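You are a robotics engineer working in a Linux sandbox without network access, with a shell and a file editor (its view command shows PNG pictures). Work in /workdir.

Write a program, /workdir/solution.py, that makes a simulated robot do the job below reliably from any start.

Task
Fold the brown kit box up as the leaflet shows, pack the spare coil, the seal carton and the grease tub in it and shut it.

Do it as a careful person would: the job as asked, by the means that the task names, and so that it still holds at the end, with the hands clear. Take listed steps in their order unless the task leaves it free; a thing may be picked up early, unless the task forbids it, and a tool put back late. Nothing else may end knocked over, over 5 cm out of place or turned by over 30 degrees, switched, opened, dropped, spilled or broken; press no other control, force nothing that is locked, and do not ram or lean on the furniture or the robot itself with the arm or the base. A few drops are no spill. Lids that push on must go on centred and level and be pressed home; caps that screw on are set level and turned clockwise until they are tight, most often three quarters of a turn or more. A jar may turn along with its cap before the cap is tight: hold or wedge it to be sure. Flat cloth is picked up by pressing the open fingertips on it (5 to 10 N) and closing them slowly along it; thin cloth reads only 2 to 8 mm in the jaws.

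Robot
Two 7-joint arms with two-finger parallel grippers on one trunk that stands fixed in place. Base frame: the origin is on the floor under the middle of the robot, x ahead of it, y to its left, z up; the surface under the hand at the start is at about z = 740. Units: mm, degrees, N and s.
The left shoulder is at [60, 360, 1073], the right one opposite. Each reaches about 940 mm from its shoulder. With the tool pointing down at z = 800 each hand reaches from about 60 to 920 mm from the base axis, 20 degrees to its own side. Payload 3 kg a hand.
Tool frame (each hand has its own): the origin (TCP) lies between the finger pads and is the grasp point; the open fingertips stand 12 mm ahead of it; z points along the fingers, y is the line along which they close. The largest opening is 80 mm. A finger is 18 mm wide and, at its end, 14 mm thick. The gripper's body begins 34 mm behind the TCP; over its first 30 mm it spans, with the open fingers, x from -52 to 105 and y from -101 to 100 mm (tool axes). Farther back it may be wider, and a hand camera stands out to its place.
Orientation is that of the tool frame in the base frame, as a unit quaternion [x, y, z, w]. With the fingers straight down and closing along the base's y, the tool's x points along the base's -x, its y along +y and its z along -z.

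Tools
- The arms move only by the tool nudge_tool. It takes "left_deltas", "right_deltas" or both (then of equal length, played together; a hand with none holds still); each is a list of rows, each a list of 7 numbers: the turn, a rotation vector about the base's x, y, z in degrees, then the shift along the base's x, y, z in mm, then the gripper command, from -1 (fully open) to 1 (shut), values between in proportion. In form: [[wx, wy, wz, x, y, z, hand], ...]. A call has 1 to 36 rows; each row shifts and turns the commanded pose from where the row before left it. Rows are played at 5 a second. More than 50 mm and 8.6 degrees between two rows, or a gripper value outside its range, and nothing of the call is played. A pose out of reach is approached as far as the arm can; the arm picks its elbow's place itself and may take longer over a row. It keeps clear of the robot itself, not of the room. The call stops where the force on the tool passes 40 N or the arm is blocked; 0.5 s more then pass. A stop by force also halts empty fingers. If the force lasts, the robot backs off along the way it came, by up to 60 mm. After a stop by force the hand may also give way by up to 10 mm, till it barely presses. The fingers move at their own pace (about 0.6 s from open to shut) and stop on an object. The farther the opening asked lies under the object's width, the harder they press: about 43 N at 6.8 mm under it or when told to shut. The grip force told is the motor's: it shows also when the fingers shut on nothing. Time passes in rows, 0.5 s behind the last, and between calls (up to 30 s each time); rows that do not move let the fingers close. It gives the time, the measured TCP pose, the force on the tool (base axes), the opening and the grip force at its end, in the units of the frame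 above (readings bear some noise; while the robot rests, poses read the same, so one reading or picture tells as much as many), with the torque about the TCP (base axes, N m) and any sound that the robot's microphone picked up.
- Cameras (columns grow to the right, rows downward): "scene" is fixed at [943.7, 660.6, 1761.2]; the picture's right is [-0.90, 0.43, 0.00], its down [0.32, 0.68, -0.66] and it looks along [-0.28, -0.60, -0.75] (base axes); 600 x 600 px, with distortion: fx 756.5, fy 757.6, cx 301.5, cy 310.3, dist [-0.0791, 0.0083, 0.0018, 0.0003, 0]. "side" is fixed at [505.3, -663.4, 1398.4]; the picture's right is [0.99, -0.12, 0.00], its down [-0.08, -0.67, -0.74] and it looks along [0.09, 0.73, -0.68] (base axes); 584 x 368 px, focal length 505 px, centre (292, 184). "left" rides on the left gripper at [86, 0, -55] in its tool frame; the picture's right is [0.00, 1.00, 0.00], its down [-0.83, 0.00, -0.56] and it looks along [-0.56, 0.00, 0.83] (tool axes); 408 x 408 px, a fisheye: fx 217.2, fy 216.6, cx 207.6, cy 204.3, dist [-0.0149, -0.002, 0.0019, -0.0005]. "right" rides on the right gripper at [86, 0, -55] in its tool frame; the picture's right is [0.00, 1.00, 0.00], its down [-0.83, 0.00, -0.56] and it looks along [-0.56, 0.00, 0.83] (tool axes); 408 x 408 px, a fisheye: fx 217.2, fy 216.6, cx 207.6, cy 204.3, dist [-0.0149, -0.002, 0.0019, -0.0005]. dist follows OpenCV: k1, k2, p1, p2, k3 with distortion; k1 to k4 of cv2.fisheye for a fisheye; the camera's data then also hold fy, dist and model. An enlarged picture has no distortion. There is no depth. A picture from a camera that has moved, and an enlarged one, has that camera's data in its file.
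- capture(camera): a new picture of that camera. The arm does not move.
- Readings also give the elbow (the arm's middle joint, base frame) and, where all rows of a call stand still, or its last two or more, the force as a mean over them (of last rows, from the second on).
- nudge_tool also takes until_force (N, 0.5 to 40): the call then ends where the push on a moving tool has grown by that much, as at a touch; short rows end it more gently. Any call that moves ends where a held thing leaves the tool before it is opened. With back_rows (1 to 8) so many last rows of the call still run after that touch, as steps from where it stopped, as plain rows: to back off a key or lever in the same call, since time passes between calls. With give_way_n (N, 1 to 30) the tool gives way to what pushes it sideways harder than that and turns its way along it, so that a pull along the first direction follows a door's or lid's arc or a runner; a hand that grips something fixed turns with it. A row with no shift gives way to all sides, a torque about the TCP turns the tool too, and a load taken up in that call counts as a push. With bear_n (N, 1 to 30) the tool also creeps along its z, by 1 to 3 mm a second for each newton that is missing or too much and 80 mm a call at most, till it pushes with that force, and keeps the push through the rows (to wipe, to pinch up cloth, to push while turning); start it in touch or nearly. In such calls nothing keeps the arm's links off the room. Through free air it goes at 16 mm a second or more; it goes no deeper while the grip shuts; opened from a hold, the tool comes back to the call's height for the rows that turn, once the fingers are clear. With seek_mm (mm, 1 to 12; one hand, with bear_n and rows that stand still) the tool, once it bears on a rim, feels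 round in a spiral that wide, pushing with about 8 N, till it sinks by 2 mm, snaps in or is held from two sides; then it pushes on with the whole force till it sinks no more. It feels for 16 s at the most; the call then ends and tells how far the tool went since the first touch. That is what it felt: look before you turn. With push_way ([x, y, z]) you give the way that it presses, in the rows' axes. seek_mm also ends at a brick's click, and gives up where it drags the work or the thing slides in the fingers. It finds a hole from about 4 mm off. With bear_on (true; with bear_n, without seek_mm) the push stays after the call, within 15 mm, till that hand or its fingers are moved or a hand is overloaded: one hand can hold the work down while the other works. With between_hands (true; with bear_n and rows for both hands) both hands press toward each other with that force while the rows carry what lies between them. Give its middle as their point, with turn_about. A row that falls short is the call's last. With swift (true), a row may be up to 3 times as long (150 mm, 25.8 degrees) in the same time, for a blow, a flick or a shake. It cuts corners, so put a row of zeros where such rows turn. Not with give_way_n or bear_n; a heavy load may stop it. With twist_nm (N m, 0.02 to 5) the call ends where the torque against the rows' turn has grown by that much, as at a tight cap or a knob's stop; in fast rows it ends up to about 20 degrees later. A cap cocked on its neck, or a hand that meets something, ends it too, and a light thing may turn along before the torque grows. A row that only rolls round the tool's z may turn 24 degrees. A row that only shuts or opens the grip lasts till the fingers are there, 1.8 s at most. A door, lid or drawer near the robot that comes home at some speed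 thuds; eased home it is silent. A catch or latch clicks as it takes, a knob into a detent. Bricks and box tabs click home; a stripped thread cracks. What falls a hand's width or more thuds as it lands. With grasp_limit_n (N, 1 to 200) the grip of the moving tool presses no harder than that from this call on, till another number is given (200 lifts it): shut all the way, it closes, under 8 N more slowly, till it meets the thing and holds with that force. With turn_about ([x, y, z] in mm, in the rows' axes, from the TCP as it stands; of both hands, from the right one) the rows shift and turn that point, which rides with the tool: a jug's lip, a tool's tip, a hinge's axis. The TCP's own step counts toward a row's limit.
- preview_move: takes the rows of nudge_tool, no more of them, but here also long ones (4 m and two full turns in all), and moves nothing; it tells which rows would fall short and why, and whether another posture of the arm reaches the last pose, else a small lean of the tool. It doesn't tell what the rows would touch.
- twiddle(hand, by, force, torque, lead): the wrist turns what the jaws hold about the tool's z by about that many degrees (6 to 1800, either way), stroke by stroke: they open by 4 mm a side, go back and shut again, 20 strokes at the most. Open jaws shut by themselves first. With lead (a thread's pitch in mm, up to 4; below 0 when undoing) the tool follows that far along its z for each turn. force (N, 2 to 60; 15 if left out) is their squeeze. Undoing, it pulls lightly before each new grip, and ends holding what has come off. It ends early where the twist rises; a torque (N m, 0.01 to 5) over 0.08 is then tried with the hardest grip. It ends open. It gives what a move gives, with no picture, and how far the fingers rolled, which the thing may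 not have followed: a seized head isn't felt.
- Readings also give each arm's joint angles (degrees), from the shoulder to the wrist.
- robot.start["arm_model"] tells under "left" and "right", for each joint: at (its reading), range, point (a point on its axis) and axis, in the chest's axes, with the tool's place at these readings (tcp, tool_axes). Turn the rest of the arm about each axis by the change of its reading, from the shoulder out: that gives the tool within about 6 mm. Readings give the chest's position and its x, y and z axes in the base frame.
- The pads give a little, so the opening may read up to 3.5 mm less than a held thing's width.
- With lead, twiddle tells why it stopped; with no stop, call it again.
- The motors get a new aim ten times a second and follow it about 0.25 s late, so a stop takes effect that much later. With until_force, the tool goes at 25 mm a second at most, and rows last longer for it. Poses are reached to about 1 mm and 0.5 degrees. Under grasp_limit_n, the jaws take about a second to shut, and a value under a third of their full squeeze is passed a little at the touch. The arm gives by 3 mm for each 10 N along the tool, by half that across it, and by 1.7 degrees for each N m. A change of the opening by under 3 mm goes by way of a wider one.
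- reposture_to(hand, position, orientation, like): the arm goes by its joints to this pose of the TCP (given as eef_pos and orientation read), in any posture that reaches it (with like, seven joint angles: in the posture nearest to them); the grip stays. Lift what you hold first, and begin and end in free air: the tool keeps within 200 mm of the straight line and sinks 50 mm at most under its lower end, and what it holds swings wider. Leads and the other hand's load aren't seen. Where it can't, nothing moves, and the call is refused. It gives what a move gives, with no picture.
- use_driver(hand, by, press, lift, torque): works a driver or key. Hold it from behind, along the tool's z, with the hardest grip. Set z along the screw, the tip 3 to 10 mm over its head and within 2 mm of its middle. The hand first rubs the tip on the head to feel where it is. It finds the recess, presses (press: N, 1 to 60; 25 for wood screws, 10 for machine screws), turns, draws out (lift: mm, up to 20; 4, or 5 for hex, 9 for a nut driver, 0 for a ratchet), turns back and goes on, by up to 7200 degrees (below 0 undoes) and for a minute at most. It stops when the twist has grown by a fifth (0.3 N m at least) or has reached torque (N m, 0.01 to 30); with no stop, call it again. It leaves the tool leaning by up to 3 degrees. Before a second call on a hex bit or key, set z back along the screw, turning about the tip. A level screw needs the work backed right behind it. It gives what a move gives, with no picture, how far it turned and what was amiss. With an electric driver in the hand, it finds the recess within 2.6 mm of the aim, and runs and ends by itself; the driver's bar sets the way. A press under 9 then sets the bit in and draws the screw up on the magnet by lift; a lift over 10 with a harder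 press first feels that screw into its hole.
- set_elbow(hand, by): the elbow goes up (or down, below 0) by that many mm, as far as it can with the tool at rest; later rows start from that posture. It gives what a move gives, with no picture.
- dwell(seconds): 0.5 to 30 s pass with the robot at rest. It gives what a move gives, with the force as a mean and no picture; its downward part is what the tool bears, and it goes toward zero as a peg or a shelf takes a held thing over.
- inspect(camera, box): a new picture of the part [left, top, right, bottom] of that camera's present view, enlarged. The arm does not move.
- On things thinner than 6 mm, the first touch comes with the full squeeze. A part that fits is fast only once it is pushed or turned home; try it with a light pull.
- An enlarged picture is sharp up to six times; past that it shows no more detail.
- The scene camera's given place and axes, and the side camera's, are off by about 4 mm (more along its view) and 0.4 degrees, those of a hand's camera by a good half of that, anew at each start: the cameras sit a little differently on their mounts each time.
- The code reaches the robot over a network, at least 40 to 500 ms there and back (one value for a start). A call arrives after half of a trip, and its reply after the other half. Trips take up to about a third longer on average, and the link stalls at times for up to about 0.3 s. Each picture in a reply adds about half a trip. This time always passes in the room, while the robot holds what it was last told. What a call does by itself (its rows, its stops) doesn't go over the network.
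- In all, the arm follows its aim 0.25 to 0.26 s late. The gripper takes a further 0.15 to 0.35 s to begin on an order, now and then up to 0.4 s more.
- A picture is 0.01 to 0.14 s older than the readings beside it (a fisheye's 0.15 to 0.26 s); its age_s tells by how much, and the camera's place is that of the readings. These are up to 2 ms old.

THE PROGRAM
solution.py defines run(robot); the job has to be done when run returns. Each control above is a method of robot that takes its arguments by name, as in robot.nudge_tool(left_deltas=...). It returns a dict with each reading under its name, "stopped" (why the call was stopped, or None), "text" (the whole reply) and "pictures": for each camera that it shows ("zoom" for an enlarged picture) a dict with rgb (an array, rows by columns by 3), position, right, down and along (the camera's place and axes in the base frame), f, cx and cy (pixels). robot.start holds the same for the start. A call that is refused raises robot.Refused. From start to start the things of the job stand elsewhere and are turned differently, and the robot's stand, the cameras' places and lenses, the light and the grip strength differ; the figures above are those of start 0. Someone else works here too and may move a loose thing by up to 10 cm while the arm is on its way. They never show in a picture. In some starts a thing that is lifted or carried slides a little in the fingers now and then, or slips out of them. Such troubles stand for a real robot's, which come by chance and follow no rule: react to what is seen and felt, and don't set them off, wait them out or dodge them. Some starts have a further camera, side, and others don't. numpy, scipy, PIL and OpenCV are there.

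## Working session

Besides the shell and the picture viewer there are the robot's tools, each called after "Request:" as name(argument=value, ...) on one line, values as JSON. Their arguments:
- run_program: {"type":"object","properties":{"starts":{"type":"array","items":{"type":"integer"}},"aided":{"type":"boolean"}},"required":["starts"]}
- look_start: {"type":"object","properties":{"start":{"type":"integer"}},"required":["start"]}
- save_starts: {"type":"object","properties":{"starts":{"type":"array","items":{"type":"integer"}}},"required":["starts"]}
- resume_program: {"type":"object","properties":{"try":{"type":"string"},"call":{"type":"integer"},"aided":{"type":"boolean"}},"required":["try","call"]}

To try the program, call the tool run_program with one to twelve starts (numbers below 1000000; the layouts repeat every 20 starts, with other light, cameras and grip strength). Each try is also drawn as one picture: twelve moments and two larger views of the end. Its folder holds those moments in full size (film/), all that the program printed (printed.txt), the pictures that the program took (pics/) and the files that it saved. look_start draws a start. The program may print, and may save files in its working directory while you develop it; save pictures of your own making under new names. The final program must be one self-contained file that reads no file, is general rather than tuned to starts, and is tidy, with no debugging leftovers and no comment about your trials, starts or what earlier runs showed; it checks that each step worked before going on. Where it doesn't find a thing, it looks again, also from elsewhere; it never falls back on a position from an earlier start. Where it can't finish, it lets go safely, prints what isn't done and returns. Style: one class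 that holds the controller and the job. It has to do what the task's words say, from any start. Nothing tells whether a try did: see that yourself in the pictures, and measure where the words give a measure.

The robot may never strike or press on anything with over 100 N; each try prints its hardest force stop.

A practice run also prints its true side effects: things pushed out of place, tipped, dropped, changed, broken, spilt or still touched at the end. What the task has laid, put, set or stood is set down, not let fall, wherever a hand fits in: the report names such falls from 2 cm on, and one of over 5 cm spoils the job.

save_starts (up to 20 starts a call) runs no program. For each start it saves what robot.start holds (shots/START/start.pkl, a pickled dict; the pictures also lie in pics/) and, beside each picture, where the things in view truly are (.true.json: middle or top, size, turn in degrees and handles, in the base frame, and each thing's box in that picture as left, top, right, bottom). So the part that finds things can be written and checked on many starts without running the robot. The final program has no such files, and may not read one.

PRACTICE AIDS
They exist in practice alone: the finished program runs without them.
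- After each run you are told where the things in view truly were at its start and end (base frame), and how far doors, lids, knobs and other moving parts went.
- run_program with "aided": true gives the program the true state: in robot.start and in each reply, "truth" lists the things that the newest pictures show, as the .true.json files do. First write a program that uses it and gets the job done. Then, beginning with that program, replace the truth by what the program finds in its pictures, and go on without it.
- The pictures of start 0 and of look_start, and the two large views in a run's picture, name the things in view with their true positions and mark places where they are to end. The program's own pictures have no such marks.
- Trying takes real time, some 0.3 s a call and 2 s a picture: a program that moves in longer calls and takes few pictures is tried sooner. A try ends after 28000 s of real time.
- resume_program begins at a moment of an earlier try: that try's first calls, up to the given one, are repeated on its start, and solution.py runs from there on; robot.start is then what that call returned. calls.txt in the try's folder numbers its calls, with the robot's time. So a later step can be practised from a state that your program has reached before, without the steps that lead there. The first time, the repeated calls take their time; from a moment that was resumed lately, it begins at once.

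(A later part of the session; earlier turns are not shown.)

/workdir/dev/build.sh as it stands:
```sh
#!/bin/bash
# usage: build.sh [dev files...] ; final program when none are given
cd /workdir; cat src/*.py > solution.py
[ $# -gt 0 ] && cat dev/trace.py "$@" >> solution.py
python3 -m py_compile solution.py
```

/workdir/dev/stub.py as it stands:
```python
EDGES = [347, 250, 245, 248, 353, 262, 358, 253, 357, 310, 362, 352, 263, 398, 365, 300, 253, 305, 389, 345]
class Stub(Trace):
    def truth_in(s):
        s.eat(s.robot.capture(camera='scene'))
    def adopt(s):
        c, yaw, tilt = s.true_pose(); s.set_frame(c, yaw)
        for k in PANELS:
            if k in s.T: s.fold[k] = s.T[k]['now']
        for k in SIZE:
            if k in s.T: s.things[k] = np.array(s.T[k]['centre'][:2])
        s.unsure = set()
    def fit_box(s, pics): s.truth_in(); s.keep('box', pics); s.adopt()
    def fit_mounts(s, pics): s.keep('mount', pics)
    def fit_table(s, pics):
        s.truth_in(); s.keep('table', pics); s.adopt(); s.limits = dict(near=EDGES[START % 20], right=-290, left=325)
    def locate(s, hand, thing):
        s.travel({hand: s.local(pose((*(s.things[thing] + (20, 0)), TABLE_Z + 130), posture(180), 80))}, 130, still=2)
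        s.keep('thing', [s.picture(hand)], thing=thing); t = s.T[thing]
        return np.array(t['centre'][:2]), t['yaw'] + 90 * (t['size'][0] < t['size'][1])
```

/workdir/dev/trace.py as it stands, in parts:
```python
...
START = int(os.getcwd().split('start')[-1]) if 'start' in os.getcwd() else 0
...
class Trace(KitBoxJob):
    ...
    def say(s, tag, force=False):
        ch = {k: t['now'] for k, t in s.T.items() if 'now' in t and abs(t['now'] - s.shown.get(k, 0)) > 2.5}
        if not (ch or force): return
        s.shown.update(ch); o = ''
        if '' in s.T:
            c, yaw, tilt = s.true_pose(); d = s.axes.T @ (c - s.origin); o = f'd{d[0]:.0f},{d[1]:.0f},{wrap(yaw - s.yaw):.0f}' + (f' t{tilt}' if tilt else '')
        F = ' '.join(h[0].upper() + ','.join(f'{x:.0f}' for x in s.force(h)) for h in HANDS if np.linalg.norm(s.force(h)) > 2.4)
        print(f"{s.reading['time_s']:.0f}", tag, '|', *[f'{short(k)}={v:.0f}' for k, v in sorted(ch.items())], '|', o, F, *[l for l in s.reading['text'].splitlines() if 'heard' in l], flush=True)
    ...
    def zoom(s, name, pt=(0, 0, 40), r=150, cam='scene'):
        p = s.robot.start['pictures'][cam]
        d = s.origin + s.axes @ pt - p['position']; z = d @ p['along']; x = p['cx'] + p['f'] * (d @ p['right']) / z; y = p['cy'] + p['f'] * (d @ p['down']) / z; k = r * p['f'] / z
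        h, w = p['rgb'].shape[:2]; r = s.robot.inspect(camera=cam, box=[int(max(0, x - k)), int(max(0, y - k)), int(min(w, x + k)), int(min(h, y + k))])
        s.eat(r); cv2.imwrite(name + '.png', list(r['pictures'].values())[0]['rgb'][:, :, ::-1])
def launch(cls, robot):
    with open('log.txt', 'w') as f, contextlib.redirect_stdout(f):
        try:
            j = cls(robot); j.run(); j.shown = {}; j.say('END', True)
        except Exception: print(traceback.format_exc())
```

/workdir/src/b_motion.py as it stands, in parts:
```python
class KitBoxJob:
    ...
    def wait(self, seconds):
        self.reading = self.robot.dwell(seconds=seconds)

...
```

```bash
cd /workdir && python3 - <<'EOF'
p='dev/stub.py'; s=open(p).read()
s=s.replace("class Stub","LINES = [350,200,250,350,300,200,300,250,300,300,250,350,300,200,350,250,250,300,250,250]\nclass Stub")
s=s.replace("right=-290, left=325","right=LINES[START % 20] - 640, left=LINES[START % 20]")
open(p,'w').write(s)
EOF
cat > dev/e.py <<'EOF'
FLAP = {80: 92, 100: 78, 21: 65, 38: 92, 23: 85, 33: 75}.get(START, 88)
class E(Stub):
    most_fails = 5
    def shut_lid(s):
        s.zoom('a_packed', cam='scene'); s.verbose = True
        try: super().shut_lid()
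        finally:
            s.verbose = False; s.zoom('b_after')
        s.wait(10); s.zoom('c_10'); s.shown = {}; s.say('10s', True); s.wait(30); s.zoom('d_40'); s.shown = {}; s.say('40s', True)
def run(robot): launch(E, robot)
EOF
dev/build.sh dev/stub.py dev/e.py && echo ok
```

```text
ok
```

Request:
run_program(starts=[80,100,21,38,23,33], aided=true)

```text
start 80: the program ran to its end; ended at 580 s after 326 calls; force stops 0; side effects: none; picture: runs/043_start80/film.png
truly, at the start (base frame, mm): brown kit box middle [551.0, -33.0, 741.0], turned -101.0 degrees; spare coil middle [527.0, 181.0, 754.0], turned 120.0 degrees; brown kit box inside top [553.0, -34.0, 743.0], turned -101.0 degrees; seal carton middle [693.0, 196.0, 753.0], turned 73.0 degrees; grease tub middle [635.0, -268.0, 754.0], turned 151.0 degrees; brown kit box right back ear middle [619.0, -152.0, 741.0], turned to 0.0 degrees (shut 90.0, open 0.0); brown kit box right side middle [530.0, -134.0, 741.0], turned to 0.0 degrees (shut 90.0, open 0.0); brown kit box right lid wing middle [708.0, -160.0, 741.0], turned to 0.0 degrees (shut 90.0, open 0.0); lifting eye middle [688.0, 407.0, 773.0], turned -90.0 degrees; brown kit box right front ear middle [440.0, -116.0, 741.0], turned to -0.0 degrees (shut 90.0, open 0.0); sprue bush middle [628.0, 407.0, 761.0], turned -90.0 degrees; brown kit box back wall middle [640.0, -51.0, 741.0], turned to -0.0 degrees (shut 90.0, open 0.0); brown kit box left side middle [572.0, 68.0, 741.0], turned to 0.0 degrees (shut 90.0, open 0.0); brown kit box left back ear middle [660.0, 50.0, 741.0], turned to 0.0 degrees (shut 90.0, open 0.0); brown kit box lid middle [724.0, -68.0, 741.0], turned to 0.0 degrees (shut 90.0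, open 0.0); locating ring middle [538.0, 402.0, 745.0], turned 90.0 degrees
truly, at the end (base frame, mm): brown kit box middle [543.0, 80.0, 752.0], turned -94.0 degrees; spare coil middle [528.0, 215.0, 754.0], turned 90.0 degrees; brown kit box inside top [544.0, 80.0, 754.0], turned -94.0 degrees; seal carton middle [693.0, 196.0, 753.0], turned 73.0 degrees; grease tub middle [635.0, -268.0, 754.0], turned 151.0 degrees; brown kit box left side middle [548.0, 159.0, 784.0], turned to 86.0 degrees (shut 90.0, open 0.0); brown kit box left front ear middle [478.0, 137.0, 782.0], turned to 83.9 degrees (shut 90.0, open 0.0); brown kit box left back ear middle [616.0, 131.0, 783.0], turned to 81.5 degrees (shut 90.0, open 0.0); brown kit box inner wall middle [466.0, 79.0, 799.0], turned to 69.9 degrees (shut 90.0, open 0.0); brown kit box wall top middle [446.0, 82.0, 788.0], turned to 37.9 degrees (shut 90.0, open 0.0); brown kit box front wall middle [460.0, 84.0, 769.0], turned to 51.2 degrees (shut 90.0, open 0.0); brown kit box back wall middle [633.0, 74.0, 753.0], turned to 1.3 degrees (shut 90.0, open 0.0); brown kit box right front ear middle [470.0, 26.0, 768.0], turned to 84.0 degrees (shut 90.0, open 0.0); brown kit box right side middle [537.0, -5.0, 763.0], turned to 85.8 degrees (shut 90.0, open 0.0); brown kit box right back ear middle [608.0, 14.0, 768.0], turned to 80.7 degrees (shut 90.0, open 0.0); brown kit box left lid wing middle [728.0, 159.0, 768.0], turned to 0.9 degrees (shut 90.0, open 0.0)
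truly, parts that move: brown kit box right back ear turns from 90 (shut) to 0 (open) degrees: 0 at the start, -28 to 143.3 on the way, 80.7 at the end; brown kit box right side turns from 90 (shut) to 0 (open) degrees: 0 at the start, 0 to 146.6 on the way, 85.8 at the end; brown kit box right lid wing turns from 90 (shut) to 0 (open) degrees: 0 at the start, 0 to 0.2 on the way, 0.2 at the end; brown kit box right front ear turns from 90 (shut) to 0 (open) degrees: -0 at the start, -28 to 147.9 on the way, 84 at the end; brown kit box back wall turns from 90 (shut) to 0 (open) degrees: -0 at the start, -1.1 to 1.3 on the way, 1.3 at the end; brown kit box left side turns from 90 (shut) to 0 (open) degrees: 0 at the start, 0 to 146.6 on the way, 86 at the end; brown kit box left back ear turns from 90 (shut) to 0 (open) degrees: 0 at the start, -27.9 to 144.8 on the way, 81.5 at the end; brown kit box lid turns from 90 (shut) to 0 (open) degrees: 0 at the start, -0.3 to 0.3 on the way, -0.3 at the end

start 100: the program ran to its end; ended at 686 s after 320 calls; force stops 2, the hardest at 40 N; side effects: none; picture: runs/043_start100/film.png
truly, at the start (base frame, mm): brown kit box middle [551.0, -33.0, 741.0], turned -101.0 degrees; spare coil middle [527.0, 181.0, 754.0], turned 120.0 degrees; brown kit box inside top [553.0, -34.0, 743.0], turned -101.0 degrees; seal carton middle [693.0, 196.0, 753.0], turned 73.0 degrees; grease tub middle [635.0, -268.0, 754.0], turned 151.0 degrees; brown kit box left front ear middle [481.0, 86.0, 741.0], turned to -0.0 degrees (shut 90.0, open 0.0); brown kit box right back ear middle [619.0, -152.0, 741.0], turned to 0.0 degrees (shut 90.0, open 0.0); brown kit box right lid wing middle [708.0,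 -160.0, 741.0], turned to 0.0 degrees (shut 90.0, open 0.0); brown kit box left side middle [572.0, 68.0, 741.0], turned to 0.0 degrees (shut 90.0, open 0.0); brown kit box right side middle [530.0, -134.0, 741.0], turned to 0.0 degrees (shut 90.0, open 0.0); locating ring middle [538.0, 402.0, 745.0], turned 90.0 degrees; brown kit box lid middle [724.0, -68.0, 741.0], turned to 0.0 degrees (shut 90.0, open 0.0); brown kit box front wall middle [462.0, -15.0, 741.0], turned to -0.0 degrees (shut 90.0, open 0.0); brown kit box wall top middle [438.0, -10.0, 741.0], turned to -0.0 degrees (shut 90.0, open 0.0); brown kit box left back ear middle [660.0, 50.0, 741.0], turned to 0.0 degrees (shut 90.0, open 0.0); brown kit box back wall middle [640.0, -51.0, 741.0], turned to -0.0 degrees (shut 90.0, open 0.0)
truly, at the end (base frame, mm): brown kit box middle [511.0, 1.0, 742.0], turned -91.0 degrees; spare coil middle [528.0, 215.0, 754.0], turned 90.0 degrees; brown kit box inside top [512.0, 1.0, 743.0], turned -91.0 degrees; seal carton middle [693.0, 196.0, 753.0], turned 73.0 degrees; grease tub middle [635.0, -268.0, 754.0], turned 151.0 degrees; brown kit box right side middle [510.0, -84.0, 763.0], turned to 82.4 degrees (shut 90.0, open 0.0); brown kit box left side middle [512.0, 86.0, 763.0], turned to 79.1 degrees (shut 90.0, open 0.0); brown kit box right back ear middle [579.0, -61.0, 766.0], turned to 82.9 degrees (shut 90.0, open 0.0); brown kit box left back ear middle [581.0, 61.0, 767.0], turned to 82.2 degrees (shut 90.0, open 0.0); brown kit box left front ear middle [444.0, 61.0, 768.0], turned to 85.6 degrees (shut 90.0, open 0.0); brown kit box right front ear middle [441.0, -56.0, 766.0], turned to 83.4 degrees (shut 90.0, open 0.0); brown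 kit box right lid wing middle [688.0, -95.0, 742.0], turned to 0.2 degrees (shut 90.0, open 0.0); brown kit box left lid wing middle [691.0, 91.0, 742.0], turned to 0.2 degrees (shut 90.0, open 0.0); brown kit box back wall middle [602.0, -1.0, 742.0], turned to -0.1 degrees (shut 90.0, open 0.0); brown kit box front wall middle [420.0, 2.0, 746.0], turned to 10.7 degrees (shut 90.0, open 0.0); brown kit box wall top middle [396.0, 2.0, 751.0], turned to 17.5 degrees (shut 90.0, open 0.0)
truly, parts that move: brown kit box left front ear turns from 90 (shut) to 0 (open) degrees: -0 at the start, -28.1 to 150.4 on the way, 85.6 at the end; brown kit box right back ear turns from 90 (shut) to 0 (open) degrees: 0 at the start, -31.3 to 144.4 on the way, 82.9 at the end; brown kit box right lid wing turns from 90 (shut) to 0 (open) degrees: 0 at the start, 0 to 0.2 on the way, 0.2 at the end; brown kit box left side turns from 90 (shut) to 0 (open) degrees: 0 at the start, 0 to 146.7 on the way, 79.1 at the end; brown kit box right side turns from 90 (shut) to 0 (open) degrees: 0 at the start, 0 to 147.4 on the way, 82.4 at the end; brown kit box lid turns from 90 (shut) to 0 (open) degrees: 0 at the start, -0.1 to 0.1 on the way, 0.1 at the end; brown kit box front wall turns from 90 (shut) to 0 (open) degrees: -0 at the start, -0.1 to 32.7 on the way, 10.7 at the end; brown kit box wall top turns from 90 (shut) to 0 (open) degrees: -0 at the start, -2.1 to 37.1 on the way, 17.5 at the end

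start 21: the program ran to its end; ended at 1185 s after 579 calls; force stops 0; side effects: none; picture: runs/043_start21/film.png
truly, at the start (base frame, mm): brown kit box middle [390.0, -89.0, 741.0], turned -114.0 degrees; spare coil middle [427.0, 167.0, 754.0], turned -111.0 degrees; brown kit box inside top [391.0, -90.0, 743.0], turned -114.0 degrees; seal carton middle [531.0, 97.0, 753.0], turned -155.0 degrees; grease tub middle [425.0, -312.0, 754.0], turned 148.0 degrees; brown kit box right back ear middle [429.0, -220.0, 741.0], turned to 0.0 degrees (shut 90.0, open 0.0); brown kit box right lid wing middle [514.0, -248.0, 741.0], turned to 0.0 degrees (shut 90.0, open 0.0); brown kit box right side middle [347.0, -183.0, 741.0], turned to 0.0 degrees (shut 90.0, open 0.0); brown kit box back wall middle [472.0, -126.0, 741.0], turned to -0.0 degrees (shut 90.0, open 0.0); lifting eye middle [588.0, 257.0, 773.0], turned -90.0 degrees; brown kit box lid middle [550.0, -162.0, 741.0], turned to -0.0 degrees (shut 90.0, open 0.0); sprue bush middle [528.0, 257.0, 761.0], turned -90.0 degrees; brown kit box lid flap middle [624.0, -195.0, 741.0], turned to 0.0 degrees (shut 90.0, open 0.0); return spring middle [588.0, 317.0, 769.0], turned -90.0 degrees; locating ring middle [438.0, 252.0, 745.0], turned 90.0 degrees; guide pillar middle [528.0, 317.0, 761.0], turned -90.0 degrees
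truly, at the end (base frame, mm): brown kit box middle [409.0, -63.0, 741.0], turned -91.0 degrees; spare coil middle [444.0, -30.0, 757.0], turned -91.0 degrees; brown kit box inside top [411.0, -63.0, 743.0], turned -91.0 degrees; seal carton middle [384.0, -61.0, 756.0], turned -91.0 degrees; grease tub middle [444.0, -97.0, 756.0], turned 145.0 degrees; brown kit box right lid wing middle [465.0, -140.0, 833.0], turned to 94.0 degrees (shut 90.0, open 0.0); brown kit box left lid wing middle [468.0, 12.0, 833.0], turned to 92.6 degrees (shut 90.0, open 0.0); brown kit box lid flap middle [469.0, -64.0, 911.0], turned to -49.0 degrees (shut 90.0, open 0.0); brown kit box lid middle [483.0, -64.0, 836.0], turned to 57.9 degrees (shut 90.0, open 0.0); brown kit box right side middle [408.0, -145.0, 763.0], turned to 89.7 degrees (shut 90.0, open 0.0); brown kit box left side middle [411.0, 18.0, 763.0], turned to 89.7 degrees (shut 90.0, open 0.0); brown kit box left back ear middle [477.0, -7.0, 763.0], turned to 86.6 degrees (shut 90.0, open 0.0); brown kit box right front ear middle [343.0, -117.0, 763.0], turned to 89.5 degrees (shut 90.0, open 0.0); brown kit box left front ear middle [344.0, -8.0, 763.0], turned to 89.5 degrees (shut 90.0, open 0.0); sprue bush middle [528.0, 257.0, 761.0], turned -90.0 degrees; locating ring middle [438.0, 252.0, 745.0], turned 90.0 degrees
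truly, parts that move: brown kit box right back ear turns from 90 (shut) to 0 (open) degrees: 0 at the start, -27.9 to 144.7 on the way, 86.6 at the end; brown kit box right lid wing turns from 90 (shut) to 0 (open) degrees: 0 at the start, 0 to 161.8 on the way, 94 at the end; brown kit box right side turns from 90 (shut) to 0 (open) degrees: 0 at the start, 0 to 146.5 on the way, 89.7 at the end; brown kit box back wall turns from 90 (shut) to 0 (open) degrees: -0 at the start, -0.9 to 90.6 on the way, 87.3 at the end; brown kit box lid turns from 90 (shut) to 0 (open) degrees: -0 at the start, -0.2 to 95.6 on the way, 57.9 at the end; brown kit box lid flap turns from 90 (shut) to 0 (open) degrees: 0 at the start, -110.1 to 111.1 on the way, -49 at the end; brown kit box left back ear turns from 90 (shut) to 0 (open) degrees: 0 at the start, -27.4 to 147.9 on the way, 86.6 at the end; brown kit box left side turns from 90 (shut) to 0 (open) degrees: 0 at the start, 0 to 145.9 on the way, 89.7 at the end

start 38: the program ran to its end; ended at 161 s after 84 calls; force stops 0; side effects: none; picture: runs/043_start38/film.png
truly, at the start (base frame, mm): brown kit box middle [707.0, -101.0, 741.0], turned 87.0 degrees; spare coil middle [563.0, 164.0, 754.0], turned -12.0 degrees; brown kit box inside top [705.0, -101.0, 743.0], turned 87.0 degrees; seal carton middle [679.0, 138.0, 753.0], turned 109.0 degrees; grease tub middle [618.0, -287.0, 754.0], turned 105.0 degrees; sprue bush middle [678.0, 307.0, 761.0], turned -90.0 degrees; locating ring middle [588.0, 302.0, 745.0], turned 90.0 degrees; brown kit box left back ear middle [613.0, -199.0, 741.0], turned to 0.0 degrees (shut 90.0, open 0.0); lifting eye middle [738.0, 307.0, 773.0],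 turned -90.0 degrees; brown kit box left lid wing middle [524.0, -186.0, 741.0], turned to 0.0 degrees (shut 90.0, open 0.0); guide pillar middle [678.0, 367.0, 761.0], turned -90.0 degrees; core insert middle [588.0, 365.0, 751.0], turned -90.0 degrees; spacer block middle [493.0, 357.0, 757.0], turned -90.0 degrees; return spring middle [738.0, 367.0, 769.0], turned -90.0 degrees; brown kit box left side middle [703.0, -204.0, 741.0], turned to 0.0 degrees (shut 90.0, open 0.0); pin holder middle [708.0, 367.0, 754.0], turned -90.0 degrees
truly, at the end (base frame, mm): brown kit box middle [707.0, -101.0, 741.0], turned 87.0 degrees; spare coil middle [429.0, 209.0, 754.0], turned 0.0 degrees; brown kit box inside top [705.0, -101.0, 743.0], turned 87.0 degrees; seal carton middle [679.0, 138.0, 753.0], turned 109.0 degrees; grease tub middle [630.0, -315.0, 754.0], turned 105.0 degrees; brown kit box left back ear middle [613.0, -199.0, 741.0], turned to 0.0 degrees (shut 90.0, open 0.0); brown kit box right back ear middle [622.0, 6.0, 741.0], turned to 0.0 degrees (shut 90.0, open 0.0); brown kit box left side middle [703.0, -204.0, 741.0], turned to 0.0 degrees (shut 90.0, open 0.0); brown kit box right lid wing middle [532.0, 0.0, 741.0], turned to 0.0 degrees (shut 90.0, open 0.0); brown kit box right side middle [712.0, 2.0, 741.0], turned to 0.0 degrees (shut 90.0, open 0.0); brown kit box left lid wing middle [524.0, -186.0, 741.0], turned to 0.0 degrees (shut 90.0, open 0.0); brown kit box back wall middle [616.0, -97.0, 741.0], turned to -0.0 degrees (shut 90.0, open 0.0); brown kit box left front ear middle [795.0, -208.0, 741.0], turned to -0.0 degrees (shut 90.0, open 0.0); brown kit box lid middle [531.0, -93.0, 741.0], turned to 0.0 degrees (shut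 90.0, open 0.0); brown kit box right front ear middle [804.0, -2.0, 741.0], turned to -0.0 degrees (shut 90.0, open 0.0); sprue bush middle [678.0, 307.0, 761.0], turned -90.0 degrees
truly, parts that move: brown kit box left back ear turns from 90 (shut) to 0 (open) degrees: 0 at the start, 0 to 0 on the way, 0 at the end; brown kit box left lid wing turns from 90 (shut) to 0 (open) degrees: 0 at the start, 0 to 0 on the way, 0 at the end; brown kit box left side turns from 90 (shut) to 0 (open) degrees: 0 at the start, 0 to 0 on the way, 0 at the end; brown kit box lid flap turns from 90 (shut) to 0 (open) degrees: 0 at the start, 0 to 0 on the way, 0 at the end; brown kit box lid turns from 90 (shut) to 0 (open) degrees: 0 at the start, 0 to 0 on the way, 0 at the end; brown kit box back wall turns from 90 (shut) to 0 (open) degrees: -0 at the start, -0 to -0 on the way, -0 at the end; brown kit box right lid wing turns from 90 (shut) to 0 (open) degrees: 0 at the start, 0 to 0 on the way, 0 at the end; brown kit box left front ear turns from 90 (shut) to 0 (open) degrees: -0 at the start, -0 to -0 on the way, -0 at the end

start 23: the program ran to its end; ended at 675 s after 355 calls; force stops 2, the hardest at 40 N; side effects: none; picture: runs/043_start23/film.png
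truly, at the start (base frame, mm): brown kit box middle [412.0, -26.0, 741.0], turned -23.0 degrees; spare coil middle [663.0, 336.0, 754.0], turned 160.0 degrees; brown kit box inside top [413.0, -24.0, 743.0], turned -23.0 degrees; seal carton middle [359.0, 291.0, 753.0], turned 37.0 degrees; grease tub middle [562.0, -177.0, 754.0], turned 168.0 degrees; lifting eye middle [588.0, 407.0, 773.0], turned -90.0 degrees; brown kit box right front ear middle [471.0, -151.0, 741.0], turned to -0.0 degrees (shut 90.0, open 0.0); brown kit box right side middle [507.0, -66.0, 741.0], turned to 0.0 degrees (shut 90.0, open 0.0); sprue bush middle [528.0, 407.0, 761.0], turned -90.0 degrees; return spring middle [588.0, 467.0, 769.0], turned -90.0 degrees; brown kit box front wall middle [377.0, -110.0, 741.0], turned to -0.0 degrees (shut 90.0, open 0.0); brown kit box wall top middle [367.0, -132.0, 741.0], turned to -0.0 degrees (shut 90.0, open 0.0); brown kit box inner wall middle [358.0, -155.0, 741.0], turned to 0.0 degrees (shut 90.0, open 0.0); guide pillar middle [528.0, 467.0, 761.0], turned -90.0 degrees; pin holder middle [558.0, 467.0, 754.0], turned -90.0 degrees; brown kit box lid flap middle [511.0, 212.0, 741.0], turned to 0.0 degrees (shut 90.0, open 0.0)
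truly, at the end (base frame, mm): brown kit box middle [448.0, 59.0, 741.0], turned -92.0 degrees; spare coil middle [663.0, 336.0, 754.0], turned 160.0 degrees; brown kit box inside top [450.0, 59.0, 743.0], turned -92.0 degrees; seal carton middle [359.0, 291.0, 753.0], turned 37.0 degrees; grease tub middle [587.0, -215.0, 754.0], turned 169.0 degrees; brown kit box left side middle [451.0, 142.0, 763.0], turned to 86.7 degrees (shut 90.0, open 0.0); brown kit box left back ear middle [519.0, 116.0, 764.0], turned to 81.8 degrees (shut 90.0, open 0.0); brown kit box left front ear middle [382.0, 116.0, 764.0], turned to 84.5 degrees (shut 90.0, open 0.0); brown kit box inner wall middle [372.0, 61.0, 789.0], turned to 69.5 degrees (shut 90.0, open 0.0); brown kit box wall top middle [352.0, 61.0, 779.0], turned to 39.2 degrees (shut 90.0, open 0.0); brown kit box right side middle [446.0, -24.0, 763.0], turned to 86.2 degrees (shut 90.0, open 0.0); brown kit box front wall middle [366.0, 61.0, 758.0], turned to 51.3 degrees (shut 90.0, open 0.0); brown kit box back wall middle [539.0, 56.0, 742.0], turned to 0.3 degrees (shut 90.0, open 0.0); brown kit box right back ear middle [516.0, -2.0, 764.0], turned to 81.0 degrees (shut 90.0, open 0.0); brown kit box left lid wing middle [630.0, 147.0, 742.0], turned to 0.2 degrees (shut 90.0, open 0.0); brown kit box right front ear middle [378.0, 5.0, 765.0], turned to 84.1 degrees (shut 90.0, open 0.0)
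truly, parts that move: brown kit box right front ear turns from 90 (shut) to 0 (open) degrees: -0 at the start, -30.1 to 145.7 on the way, 84.1 at the end; brown kit box right side turns from 90 (shut) to 0 (open) degrees: 0 at the start, 0 to 147.1 on the way, 86.2 at the end; brown kit box front wall turns from 90 (shut) to 0 (open) degrees: -0 at the start, -0.1 to 92 on the way, 51.3 at the end; brown kit box wall top turns from 90 (shut) to 0 (open) degrees: -0 at the start, -0.3 to 69.9 on the way, 39.2 at the end; brown kit box inner wall turns from 90 (shut) to 0 (open) degrees: 0 at the start, -1.5 to 121.2 on the way, 69.5 at the end; brown kit box lid flap turns from 90 (shut) to 0 (open) degrees: 0 at the start, 0 to 0.1 on the way, 0.1 at the end; brown kit box lid turns from 90 (shut) to 0 (open) degrees: 0 at the start, -0.3 to 0.3 on the way, -0.2 at the end; brown kit box left lid wing turns from 90 (shut) to 0 (open) degrees: 0 at the start, 0 to 0.2 on the way, 0.2 at the end

start 33: the program ran to its end; ended at 606 s after 284 calls; force stops 1, the hardest at 40 N; side effects: none; picture: runs/043_start33/film.png
truly, at the start (base frame, mm): brown kit box middle [588.0, -136.0, 741.0], turned -88.0 degrees; spare coil middle [616.0, 134.0, 754.0], turned 9.0 degrees; brown kit box inside top [590.0, -136.0, 743.0], turned -88.0 degrees; seal carton middle [493.0, 162.0, 753.0], turned 170.0 degrees; grease tub middle [653.0, -320.0, 754.0], turned -125.0 degrees; locating ring middle [588.0, 252.0, 745.0], turned 90.0 degrees; brown kit box right front ear middle [499.0, -242.0, 741.0], turned to -0.0 degrees (shut 90.0, open 0.0); sprue bush middle [678.0, 257.0, 761.0], turned -90.0 degrees; spacer block middle [493.0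, 307.0, 757.0], turned -90.0 degrees; brown kit box right side middle [592.0, -239.0, 741.0], turned to 0.0 degrees (shut 90.0, open 0.0); core insert middle [588.0, 315.0, 751.0], turned -90.0 degrees; brown kit box left side middle [585.0, -32.0, 741.0], turned to 0.0 degrees (shut 90.0, open 0.0); brown kit box left front ear middle [492.0, -36.0, 741.0], turned to -0.0 degrees (shut 90.0, open 0.0); lifting eye middle [738.0, 257.0, 773.0], turned -90.0 degrees; guide pillar middle [678.0, 317.0, 761.0], turned -90.0 degrees; brown kit box right back ear middle [682.0, -235.0, 741.0], turned to 0.0 degrees (shut 90.0, open 0.0)
truly, at the end (base frame, mm): brown kit box middle [562.0, -63.0, 742.0], turned -91.0 degrees; spare coil middle [619.0, 155.0, 754.0], turned 0.0 degrees; brown kit box inside top [564.0, -63.0, 743.0], turned -91.0 degrees; seal carton middle [493.0, 162.0, 753.0], turned 170.0 degrees; grease tub middle [653.0, -320.0, 754.0], turned -125.0 degrees; brown kit box right side middle [561.0, -148.0, 763.0], turned to 80.5 degrees (shut 90.0, open 0.0); brown kit box left side middle [563.0, 23.0, 763.0], turned to 78.7 degrees (shut 90.0, open 0.0); brown kit box right back ear middle [630.0, -124.0, 767.0], turned to 82.8 degrees (shut 90.0, open 0.0); brown kit box left back ear middle [632.0, -1.0, 767.0], turned to 82.5 degrees (shut 90.0, open 0.0); brown kit box left front ear middle [494.0, -2.0, 768.0], turned to 83.4 degrees (shut 90.0, open 0.0); brown kit box right front ear middle [493.0, -120.0, 767.0], turned to 83.7 degrees (shut 90.0, open 0.0); locating ring middle [588.0, 252.0, 745.0], turned 90.0 degrees; sprue bush middle [678.0, 257.0, 761.0], turned -90.0 degrees; brown kit box right lid wing middle [740.0, -158.0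, 742.0], turned to 0.3 degrees (shut 90.0, open 0.0); brown kit box left lid wing middle [743.0, 28.0, 742.0], turned to 0.2 degrees (shut 90.0, open 0.0); lifting eye middle [738.0, 257.0, 773.0], turned -90.0 degrees
truly, parts that move: brown kit box right front ear turns from 90 (shut) to 0 (open) degrees: -0 at the start, -27.9 to 146.3 on the way, 83.7 at the end; brown kit box right side turns from 90 (shut) to 0 (open) degrees: 0 at the start, 0 to 146.4 on the way, 80.5 at the end; brown kit box left side turns from 90 (shut) to 0 (open) degrees: 0 at the start, 0 to 145.2 on the way, 78.7 at the end; brown kit box left front ear turns from 90 (shut) to 0 (open) degrees: -0 at the start, -25.7 to 145.7 on the way, 83.4 at the end; brown kit box right back ear turns from 90 (shut) to 0 (open) degrees: 0 at the start, -27.9 to 145 on the way, 82.8 at the end; brown kit box wall top turns from 90 (shut) to 0 (open) degrees: -0 at the start, -0.9 to 37.5 on the way, 16.4 at the end; brown kit box front wall turns from 90 (shut) to 0 (open) degrees: -0 at the start, -0.1 to 27.3 on the way, 11.4 at the end; brown kit box inner wall turns from 90 (shut) to 0 (open) degrees: 0 at the start, -1.2 to 13.9 on the way, 1.4 at the end
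```

```bash
cd /workdir/runs; cut -c1-170 043_start21/log.txt | sed -n '/fold the flap/,$p'; for s in 80 100 38 23 33; do echo == $s; grep -E '!!|AGAIN|not done|Error' 043_start$s/log.txt | cut -c1-260; done
```

```text
770 ## fold the flap J -24,-16,58,148,35,40,-83 -15,-19,33,156,31,41,-97 | | d0,0,0 t39 
797 lift_edge:398 | f=4 | d0,1,0 t39 L-7,3,26 R8,-1,-0
809 lift_edge:402 | f=8 | d-1,3,-1 t39 L-9,4,26 R12,-4,-1
810 lift_edge:402 | f=18 | d-1,4,-2 t39 L-8,3,27 R12,-3,1
812 lift_edge:402 | f=25 | d-2,4,-2 t39 L-8,3,27 R11,-5,1
814 lift_edge:402 | f=35 | d-2,4,-2 t39 L-9,2,26 R10,-5,2
815 lift_edge:402 | f=45 | d-2,4,-2 t39 L-8,2,26 R8,-5,3
817 lift_edge:402 | f=54 | d-2,4,-2 t39 L-9,3,25 R6,-6,4
819 lift_edge:402 | f=59 | d-2,4,-2 t39 L-8,2,26 R6,-4,4
821 lift_edge:405 | f=28 | d-2,4,-2 t39 L-8,4,26
832 overfold:420 | f=88 | d0,0,0 t39 L-7,3,26 R3,-1,0
835 overfold:422 | f=111 | d0,0,0 t39 L-7,2,26 R4,-3,1
844 overfold:424 | f=64 | d0,0,0 t39 L-5,2,25
853 ## set the tray down J -21,-14,54,148,32,39,-82 -13,-18,30,156,30,41,-96 | | d0,0,0 t38 
877 ## pack the grease tub J 0,-8,31,147,21,36,-75 -14,-16,31,154,28,41,-95 | | d0,0,0 
895 !! the grease tub has slipped out w=80.0,0.0 | | d0,0,0 
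910 ## pack the grease tub AGAIN J 21,-6,10,147,17,36,-72 24,-14,-8,155,13,37,-84 | | d0,0,0 
926 !! the fingers do not hold what t w=80.0,0.0 | | d0,0,0 
941 ## pack the grease tub AGAIN J 20,-6,11,147,18,35,-72 25,-14,-9,155,12,37,-84 | | d0,0,0 
973 ## pack the spare coil J 22,-6,10,147,18,35,-72 28,-14,-12,155,11,38,-82 | | d0,0,0 
1006 ## pack the seal carton J 20,-6,12,147,17,35,-72 28,-15,-12,155,11,38,-83 | | d0,0,0 
1038 ## shut the lid J 28,-6,4,147,16,35,-71 28,-15,-12,155,11,37,-83 | | d0,0,0 
1044 shut_lid:694 | | d0,0,0 
1047 shut_lid:695 | | d0,0,0 
1049 shut_lid:696 | | d0,-1,0 
1061 shut_lid:697 | bw=91 lbe=90 l=29 | d-1,-1,0 
1063 shut_lid:698 | | d-1,-1,0 
1067 shut_lid:699 | l=23 | d-10,-1,0 
1068 shut_lid:700 | l=29 | d-1,-1,0 
1073 shut_lid:701 | l=65 | d-1,-1,0 
1076 shut_lid:702 | | d-1,-1,0 
1080 shut_lid:703 | f=99 l=62 | d-1,-1,0 L-4,0,-5 R4,-1,10
1082 shut_lid:705 | f=96 l=65 | d-1,-1,0 L-4,-1,-6 R4,-1,15
1084 shut_lid:705 | bw=88 f=93 l=69 | d-1,-1,0 L-5,1,-7 R4,-2,20
1086 shut_lid:705 | l=72 | d-1,-1,0 L-6,2,-11 R7,-2,27
1088 shut_lid:706 | f=42 l=77 | d-1,-1,0 L-4,1,-3 R6,-1,9
1090 shut_lid:708 | f=29 l=81 | d0,-1,0 L-9,2,-5 R6,-2,14
1092 shut_lid:708 | f=14 l=84 | d2,-1,0 L-12,2,-2 R10,-2,10
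1094 shut_lid:708 | f=-24 l=90 | d4,-2,0 R2,1,4
1096 shut_lid:708 | f=-32 | d4,-2,0 R1,1,5
1098 shut_lid:708 | f=-36 | d4,-2,0 R1,-0,6
1099 shut_lid:708 | l=93 | d4,-2,0 R-0,-3,12
1101 shut_lid:711 | f=-110 | d5,-1,0 L-3,0,-1 R2,-1,5
1102 shut_lid:712 | | d5,-1,0 L-3,0,-1 R3,-0,3
1104 shut_lid:712 | | d5,-1,0 L-3,-1,0 R2,0,2
1106 shut_lid:712 | f=-98 l=96 | d13,-1,0 
1108 shut_lid:712 | | d13,-1,0 
1110 shut_lid:712 | f=-94 | d15,-1,0 
1112 shut_lid:712 | f=-91 | d16,-1,0 
1114 shut_lid:712 | | d16,-1,0 
1116 shut_lid:712 | f=-85 | d17,-1,0 
1118 shut_lid:712 | | d17,-1,0 R2,-1,2
1120 shut_lid:712 | f=-81 | d19,-1,0 
1122 shut_lid:712 | | d19,-1,0 R1,0,2
1124 shut_lid:712 | f=-74 | d19,-1,0 
1125 shut_lid:712 | | d19,-1,0 L-2,0,8
1131 shut_lid:716 | f=-62 l=73 | d19,-1,0 L-2,0,7
1133 shut_lid:717 | | d20,-1,0 
1144 10s | bw=87 f=-62 fw=89 iw=96 lbe=89 lfe=90 ls=90 lw=93 l=73 rbe=84 rfe=90 rs=90 rw=94 wt=83 | d20,-1,0 
1175 40s | bw=87 f=-62 fw=89 iw=96 lbe=89 lfe=90 ls=90 lw=93 l=73 rbe=84 rfe=90 rs=90 rw=94 wt=83 | d20,-1,0 
1179 withdraw:280 | l=66 | d20,-1,0 
1184 look:311 | f=-49 lbe=87 l=58 rbe=87 | d3,-4,-1 
The job is not done: could not shut the lid
1184 END | bw=87 f=-49 fw=89 iw=96 lbe=87 lfe=90 ls=90 lw=93 l=58 rbe=87 rfe=90 rs=90 rw=94 wt=83 | d0,0,0 
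== 80
445 ## raise the front wall AGAIN J -11,3,31,136,13,39,-80 -20,4,40,135,12,39,-79 | | d0,0,0 
The job is not done: could not lock the front wall
== 100
60 !! drag_blank:377 stopped in row 5 (right hand): the force on the tool passed its limit at 40 N (the readings are from after the stop); the commanded pose is now the me[array([-75.3, 113. ,   4.9]), array([-48.6, -67.1,   4.8])] | | d-63,21,1 R-2,-0,2
60 !! stopped in row 5 (right hand): w=0.1,0.0 | | d-63,21,1 R-2,-0,2
80 ## lay the blank straight AGAIN J 16,12,6,123,12,42,-77 8,8,5,128,13,42,-86 | | d0,0,0 
585 ## raise the front wall AGAIN J -7,2,26,137,13,39,-81 -22,2,42,137,13,38,-80 | | d0,0,0 
663 !! roll_front:529 stopped in row 8 (right hand): the force on the tool passed its limit at 40 N (the readings are from after the stop); the commanded pose is now the me[array([-171.7,   42.4,   27.2])] | fw=10 iw=1 wt=17 | d2,0,0 R-0,0,3
663 !! stopped in row 8 (right hand): w=6.2,79.7 | | d2,0,0 R-0,0,3
The job is not done: could not lock the front wall
== 38
67 ## clear the spare coil away AGAIN J 34,20,-9,112,17,45,-76 -3,12,10,122,11,45,-91 | | d0,0,0 
98 ## clear the spare coil away AGAIN J 40,20,-16,111,20,46,-78 -2,12,9,123,12,45,-91 | | d0,0,0 
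129 ## clear the spare coil away AGAIN J 49,22,-25,111,24,48,-81 -1,11,8,123,12,45,-91 | | d0,0,0 
The job is not done: could not clear the spare coil away
== 23
46 !! drag_blank:376 stopped in row 5 (right hand): the force on the tool passed its limit at 40 N (the readings are from after the stop); the commanded pose is now the me[array([88.4, 60.7,  4.7]), array([-30.6, -75.2,   4.9])] | | d17,-6,0 R-1,1,4
46 !! stopped in row 5 (right hand): w=0.0,0.0 | | d17,-6,0 R-1,1,4
63 ## lay the blank straight AGAIN J 23,-14,1,156,16,36,-78 28,-13,-1,154,15,35,-75 | | d0,0,0 
80 !! drag_blank:377 stopped in row 30 (left hand): the force on the tool passed its limit at 40 N (the readings are from after the stop); the commanded pose is now the me[array([106.8,  -3.9,   4.9]), array([-76. ,  -0. ,   4.7])] | | d8,-5,-37 R-1,-0,3
80 !! stopped in row 30 (left hand): w=13.9,0.0 | | d8,-5,-37 R-1,-0,3
99 ## lay the blank straight AGAIN J 20,-13,2,154,16,36,-82 33,-10,-6,151,13,35,-73 | | d0,0,0 
529 ## raise the front wall AGAIN J 2,-8,22,147,19,37,-82 -14,-9,38,147,24,39,-86 | | d0,0,0 
The job is not done: could not lock the front wall
== 33
582 !! roll_front:529 stopped in row 8 (right hand): the force on the tool passed its limit at 40 N (the readings are from after the stop); the commanded pose is now the me[array([-173.8,   41.4,   24.2])] | | d3,0,0 
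582 !! stopped in row 8 (right hand): w=6.4,79.9 | | d3,0,0 
The job is not done: could not lock the front wall
```

```bash
cd /workdir && cat dev/mont.py; python3 dev/mont.py /tmp/m.png 2 runs/043_start21/{a_packed,b_after,c_10,d_40}.png
```

```text
import sys,glob
from PIL import Image, ImageDraw
import os
# usage: mont.py cols size files...
cols=int(sys.argv[1]); sz=int(sys.argv[2]); fs=sys.argv[3:]
rows=(len(fs)+cols-1)//cols
W=Image.new('RGB',(cols*sz,rows*sz))
for j,f in enumerate(fs):
    im=Image.open(f).convert('RGB'); k=sz/max(im.size); im=im.resize((int(im.width*k),int(im.height*k)),Image.LANCZOS)
    ImageDraw.Draw(im).text((3,3),os.path.basename(f)[:-4],fill=(255,0,0))
    W.paste(im,((j%cols)*sz,(j//cols)*sz))
W.save('/tmp/m.png')Traceback (most recent call last):
  File "/workdir/dev/mont.py", line 5, in <module>
    cols=int(sys.argv[1]); sz=int(sys.argv[2]); fs=sys.argv[3:]
ValueError: invalid literal for int() with base 10: '/tmp/m.png'
```

```bash
cd /workdir && python3 dev/mont.py 3 408 runs/043_start21/{a_packed,b_after,c_10}.png; for s in 80 23; do echo == $s; cut -c1-150 runs/043_start$s/log.txt | sed -n '/raise the front wall AGAIN/,$p' | tail -22; done; cut -c1-150 runs/043_start21/log.txt | sed -n '/raise the front wall/,/fold the back/p'
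```

```text
== 80
445 ## raise the front wall AGAIN J -11,3,31,136,13,39,-80 -20,4,40,135,12,39,-79 | | d0,0,0 
456 raise_front:503 | wt=11 | d1,1,0 R-5,-4,21
478 raise_front:506 | fw=31 iw=11 wt=39 | d3,1,0 L-3,2,1 R-0,-1,19
481 raise_front:508 | fw=10 iw=0 wt=17 | d3,1,0 R-0,-1,19
488 ## lock the front wall J 2,3,17,135,14,39,-81 -20,4,40,135,11,39,-79 | | d0,0,0 
509 roll_front:529 | fw=44 iw=11 wt=41 | d0,0,0 L-3,0,2 R-2,-2,20
520 roll_front:531 | fw=88 iw=94 lfe=89 rfe=89 wt=33 | d1,0,0 L4,3,18 R-2,-3,20
522 roll_front:532 | iw=104 ls=84 wt=39 | d1,0,0 L4,-1,7 R-2,-3,20
528 roll_front:534 | rs=85 | d-8,1,0 
530 roll_front:535 | wt=36 | d-9,1,0 L-1,1,2
532 roll_front:536 | iw=120 wt=42 | d-4,-0,0 t1 
534 roll_front:537 | fw=91 ls=87 wt=58 | d2,0,0 
538 roll_front:541 | rs=88 | d3,-1,0 L0,0,3
544 roll_front:541 | wt=60 | d3,-1,0 L-4,3,20
567 roll_front:548 | iw=116 wt=64 | d3,-1,0 L2,0,7 R-4,-3,24
568 roll_front:548 | iw=113 wt=67 | d3,0,0 L2,0,6 R-5,-2,28
575 withdraw:279 | iw=103 wt=54 | d-5,-0,0 
577 withdraw:280 | fw=88 | d-9,3,0 t13 
580 look:311 | fw=51 iw=70 lfe=84 rfe=84 wt=38 | d36,77,-2 t7 
The job is not done: could not lock the front wall
580 END | fw=51 iw=70 lbe=82 lfe=84 ls=86 rbe=81 rfe=84 rs=86 wt=38 | d0,0,0 t7 
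== 23
565 raise_front:506 | fw=32 iw=11 wt=39 | d2,1,-1 R-2,-1,20
568 raise_front:508 | fw=11 iw=0 wt=17 | d2,1,-1 R-1,-1,20
575 ## lock the front wall J 10,-7,13,147,18,38,-81 -16,-9,39,147,24,38,-85 | | d0,0,0 
599 roll_front:529 | fw=45 iw=10 wt=40 | d1,1,0 L-3,0,3 R-3,-4,21
610 roll_front:531 | fw=87 iw=88 lfe=89 rfe=89 wt=50 | d1,1,0 L2,-0,5 R-4,-2,21
613 roll_front:532 | iw=99 | d1,1,0 L3,-1,4 R-4,-4,21
615 roll_front:533 | iw=96 wt=45 | d-7,-0,1 
618 roll_front:534 | rs=86 | d-7,-0,0 
621 roll_front:535 | iw=99 | d-8,-0,0 
623 roll_front:536 | iw=118 | d-2,-1,0 t1 
626 roll_front:537 | fw=91 iw=121 ls=87 wt=58 | d2,-1,0 t1 
638 roll_front:541 | wt=61 | d3,-2,0 L-5,2,23
640 roll_front:544 | iw=117 | d3,-1,0 L0,0,8
654 roll_front:548 | wt=63 | d3,-1,0 L1,-0,6 R-2,-1,13
656 roll_front:548 | iw=114 | d3,-1,0 L1,1,7 R-3,-4,16
658 roll_front:548 | wt=67 | d3,-1,0 L2,0,6 R-5,-3,22
662 roll_front:548 | iw=111 | d3,-1,1 L2,-0,5 R-4,-4,29
664 roll_front:549 | wt=70 | d3,-1,1 L-1,1,7
669 withdraw:279 | fw=88 iw=102 wt=56 | d-4,-1,1 
674 look:311 | fw=51 iw=70 lfe=84 rfe=84 wt=39 | d13,58,-1  heard: thud
The job is not done: could not lock the front wall
674 END | fw=51 iw=70 lbe=82 lfe=84 ls=87 rbe=81 rfe=84 rs=86 wt=39 | d0,0,0  heard: thud
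399 ## raise the front wall J 12,-4,19,144,16,36,-72 -27,-14,43,150,30,42,-98 | | d0,0,0 
432 lift_edge:402 | fw=4 | d1,0,-1 L-5,0,0 R0,-0,19
433 lift_edge:402 | fw=9 iw=4 wt=5 | d1,0,-1 L-3,-0,1 R-0,1,20
435 lift_edge:402 | fw=14 iw=8 wt=9 | d1,0,-1 L-4,0,0 R1,0,20
437 lift_edge:402 | fw=20 | d1,0,-1 L-3,1,0 R1,-1,20
438 lift_edge:402 | fw=3 iw=-0 wt=-1 | d1,0,-1 R1,1,20
467 raise_front:506 | fw=29 iw=12 wt=39 | d2,0,-1 L-3,-0,1 R2,-1,19
469 raise_front:508 | fw=9 iw=0 wt=16 | d2,0,-1 R2,0,19
477 ## lock the front wall J 11,-3,19,144,17,36,-73 -29,-15,45,150,31,42,-98 | | d0,0,0 
493 roll_front:526 | wt=13 | d-0,1,0 R-5,-3,22
499 roll_front:529 | fw=37 iw=12 wt=50 | d1,1,0 L-2,2,2 R-2,-3,19
510 roll_front:531 | fw=86 iw=51 lfe=89 ls=89 rfe=89 wt=82 | d1,1,0 L7,0,3 R-1,-3,20
512 roll_front:532 | iw=54 wt=93 | d1,1,0 L3,-0,2 R-1,-3,20
514 roll_front:533 | iw=47 | d-7,1,1 
518 roll_front:534 | rs=89 | d-7,1,0 
521 roll_front:535 | fw=89 | d-8,1,0 
524 roll_front:536 | iw=67 | d-2,-1,0 
526 roll_front:537 | iw=108 wt=73 | d4,-1,0 L-0,-2,3
534 roll_front:541 | iw=100 wt=80 | d5,-2,0 L-1,5,21 heard: click, click
558 roll_front:548 | iw=97 wt=84 | d4,-1,0 L2,-0,5 R-5,-1,27
570 ## fold the back wall J 1,-4,30,143,18,36,-74 -17,-13,32,151,26,40,-95 | | d0,0,0 
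```

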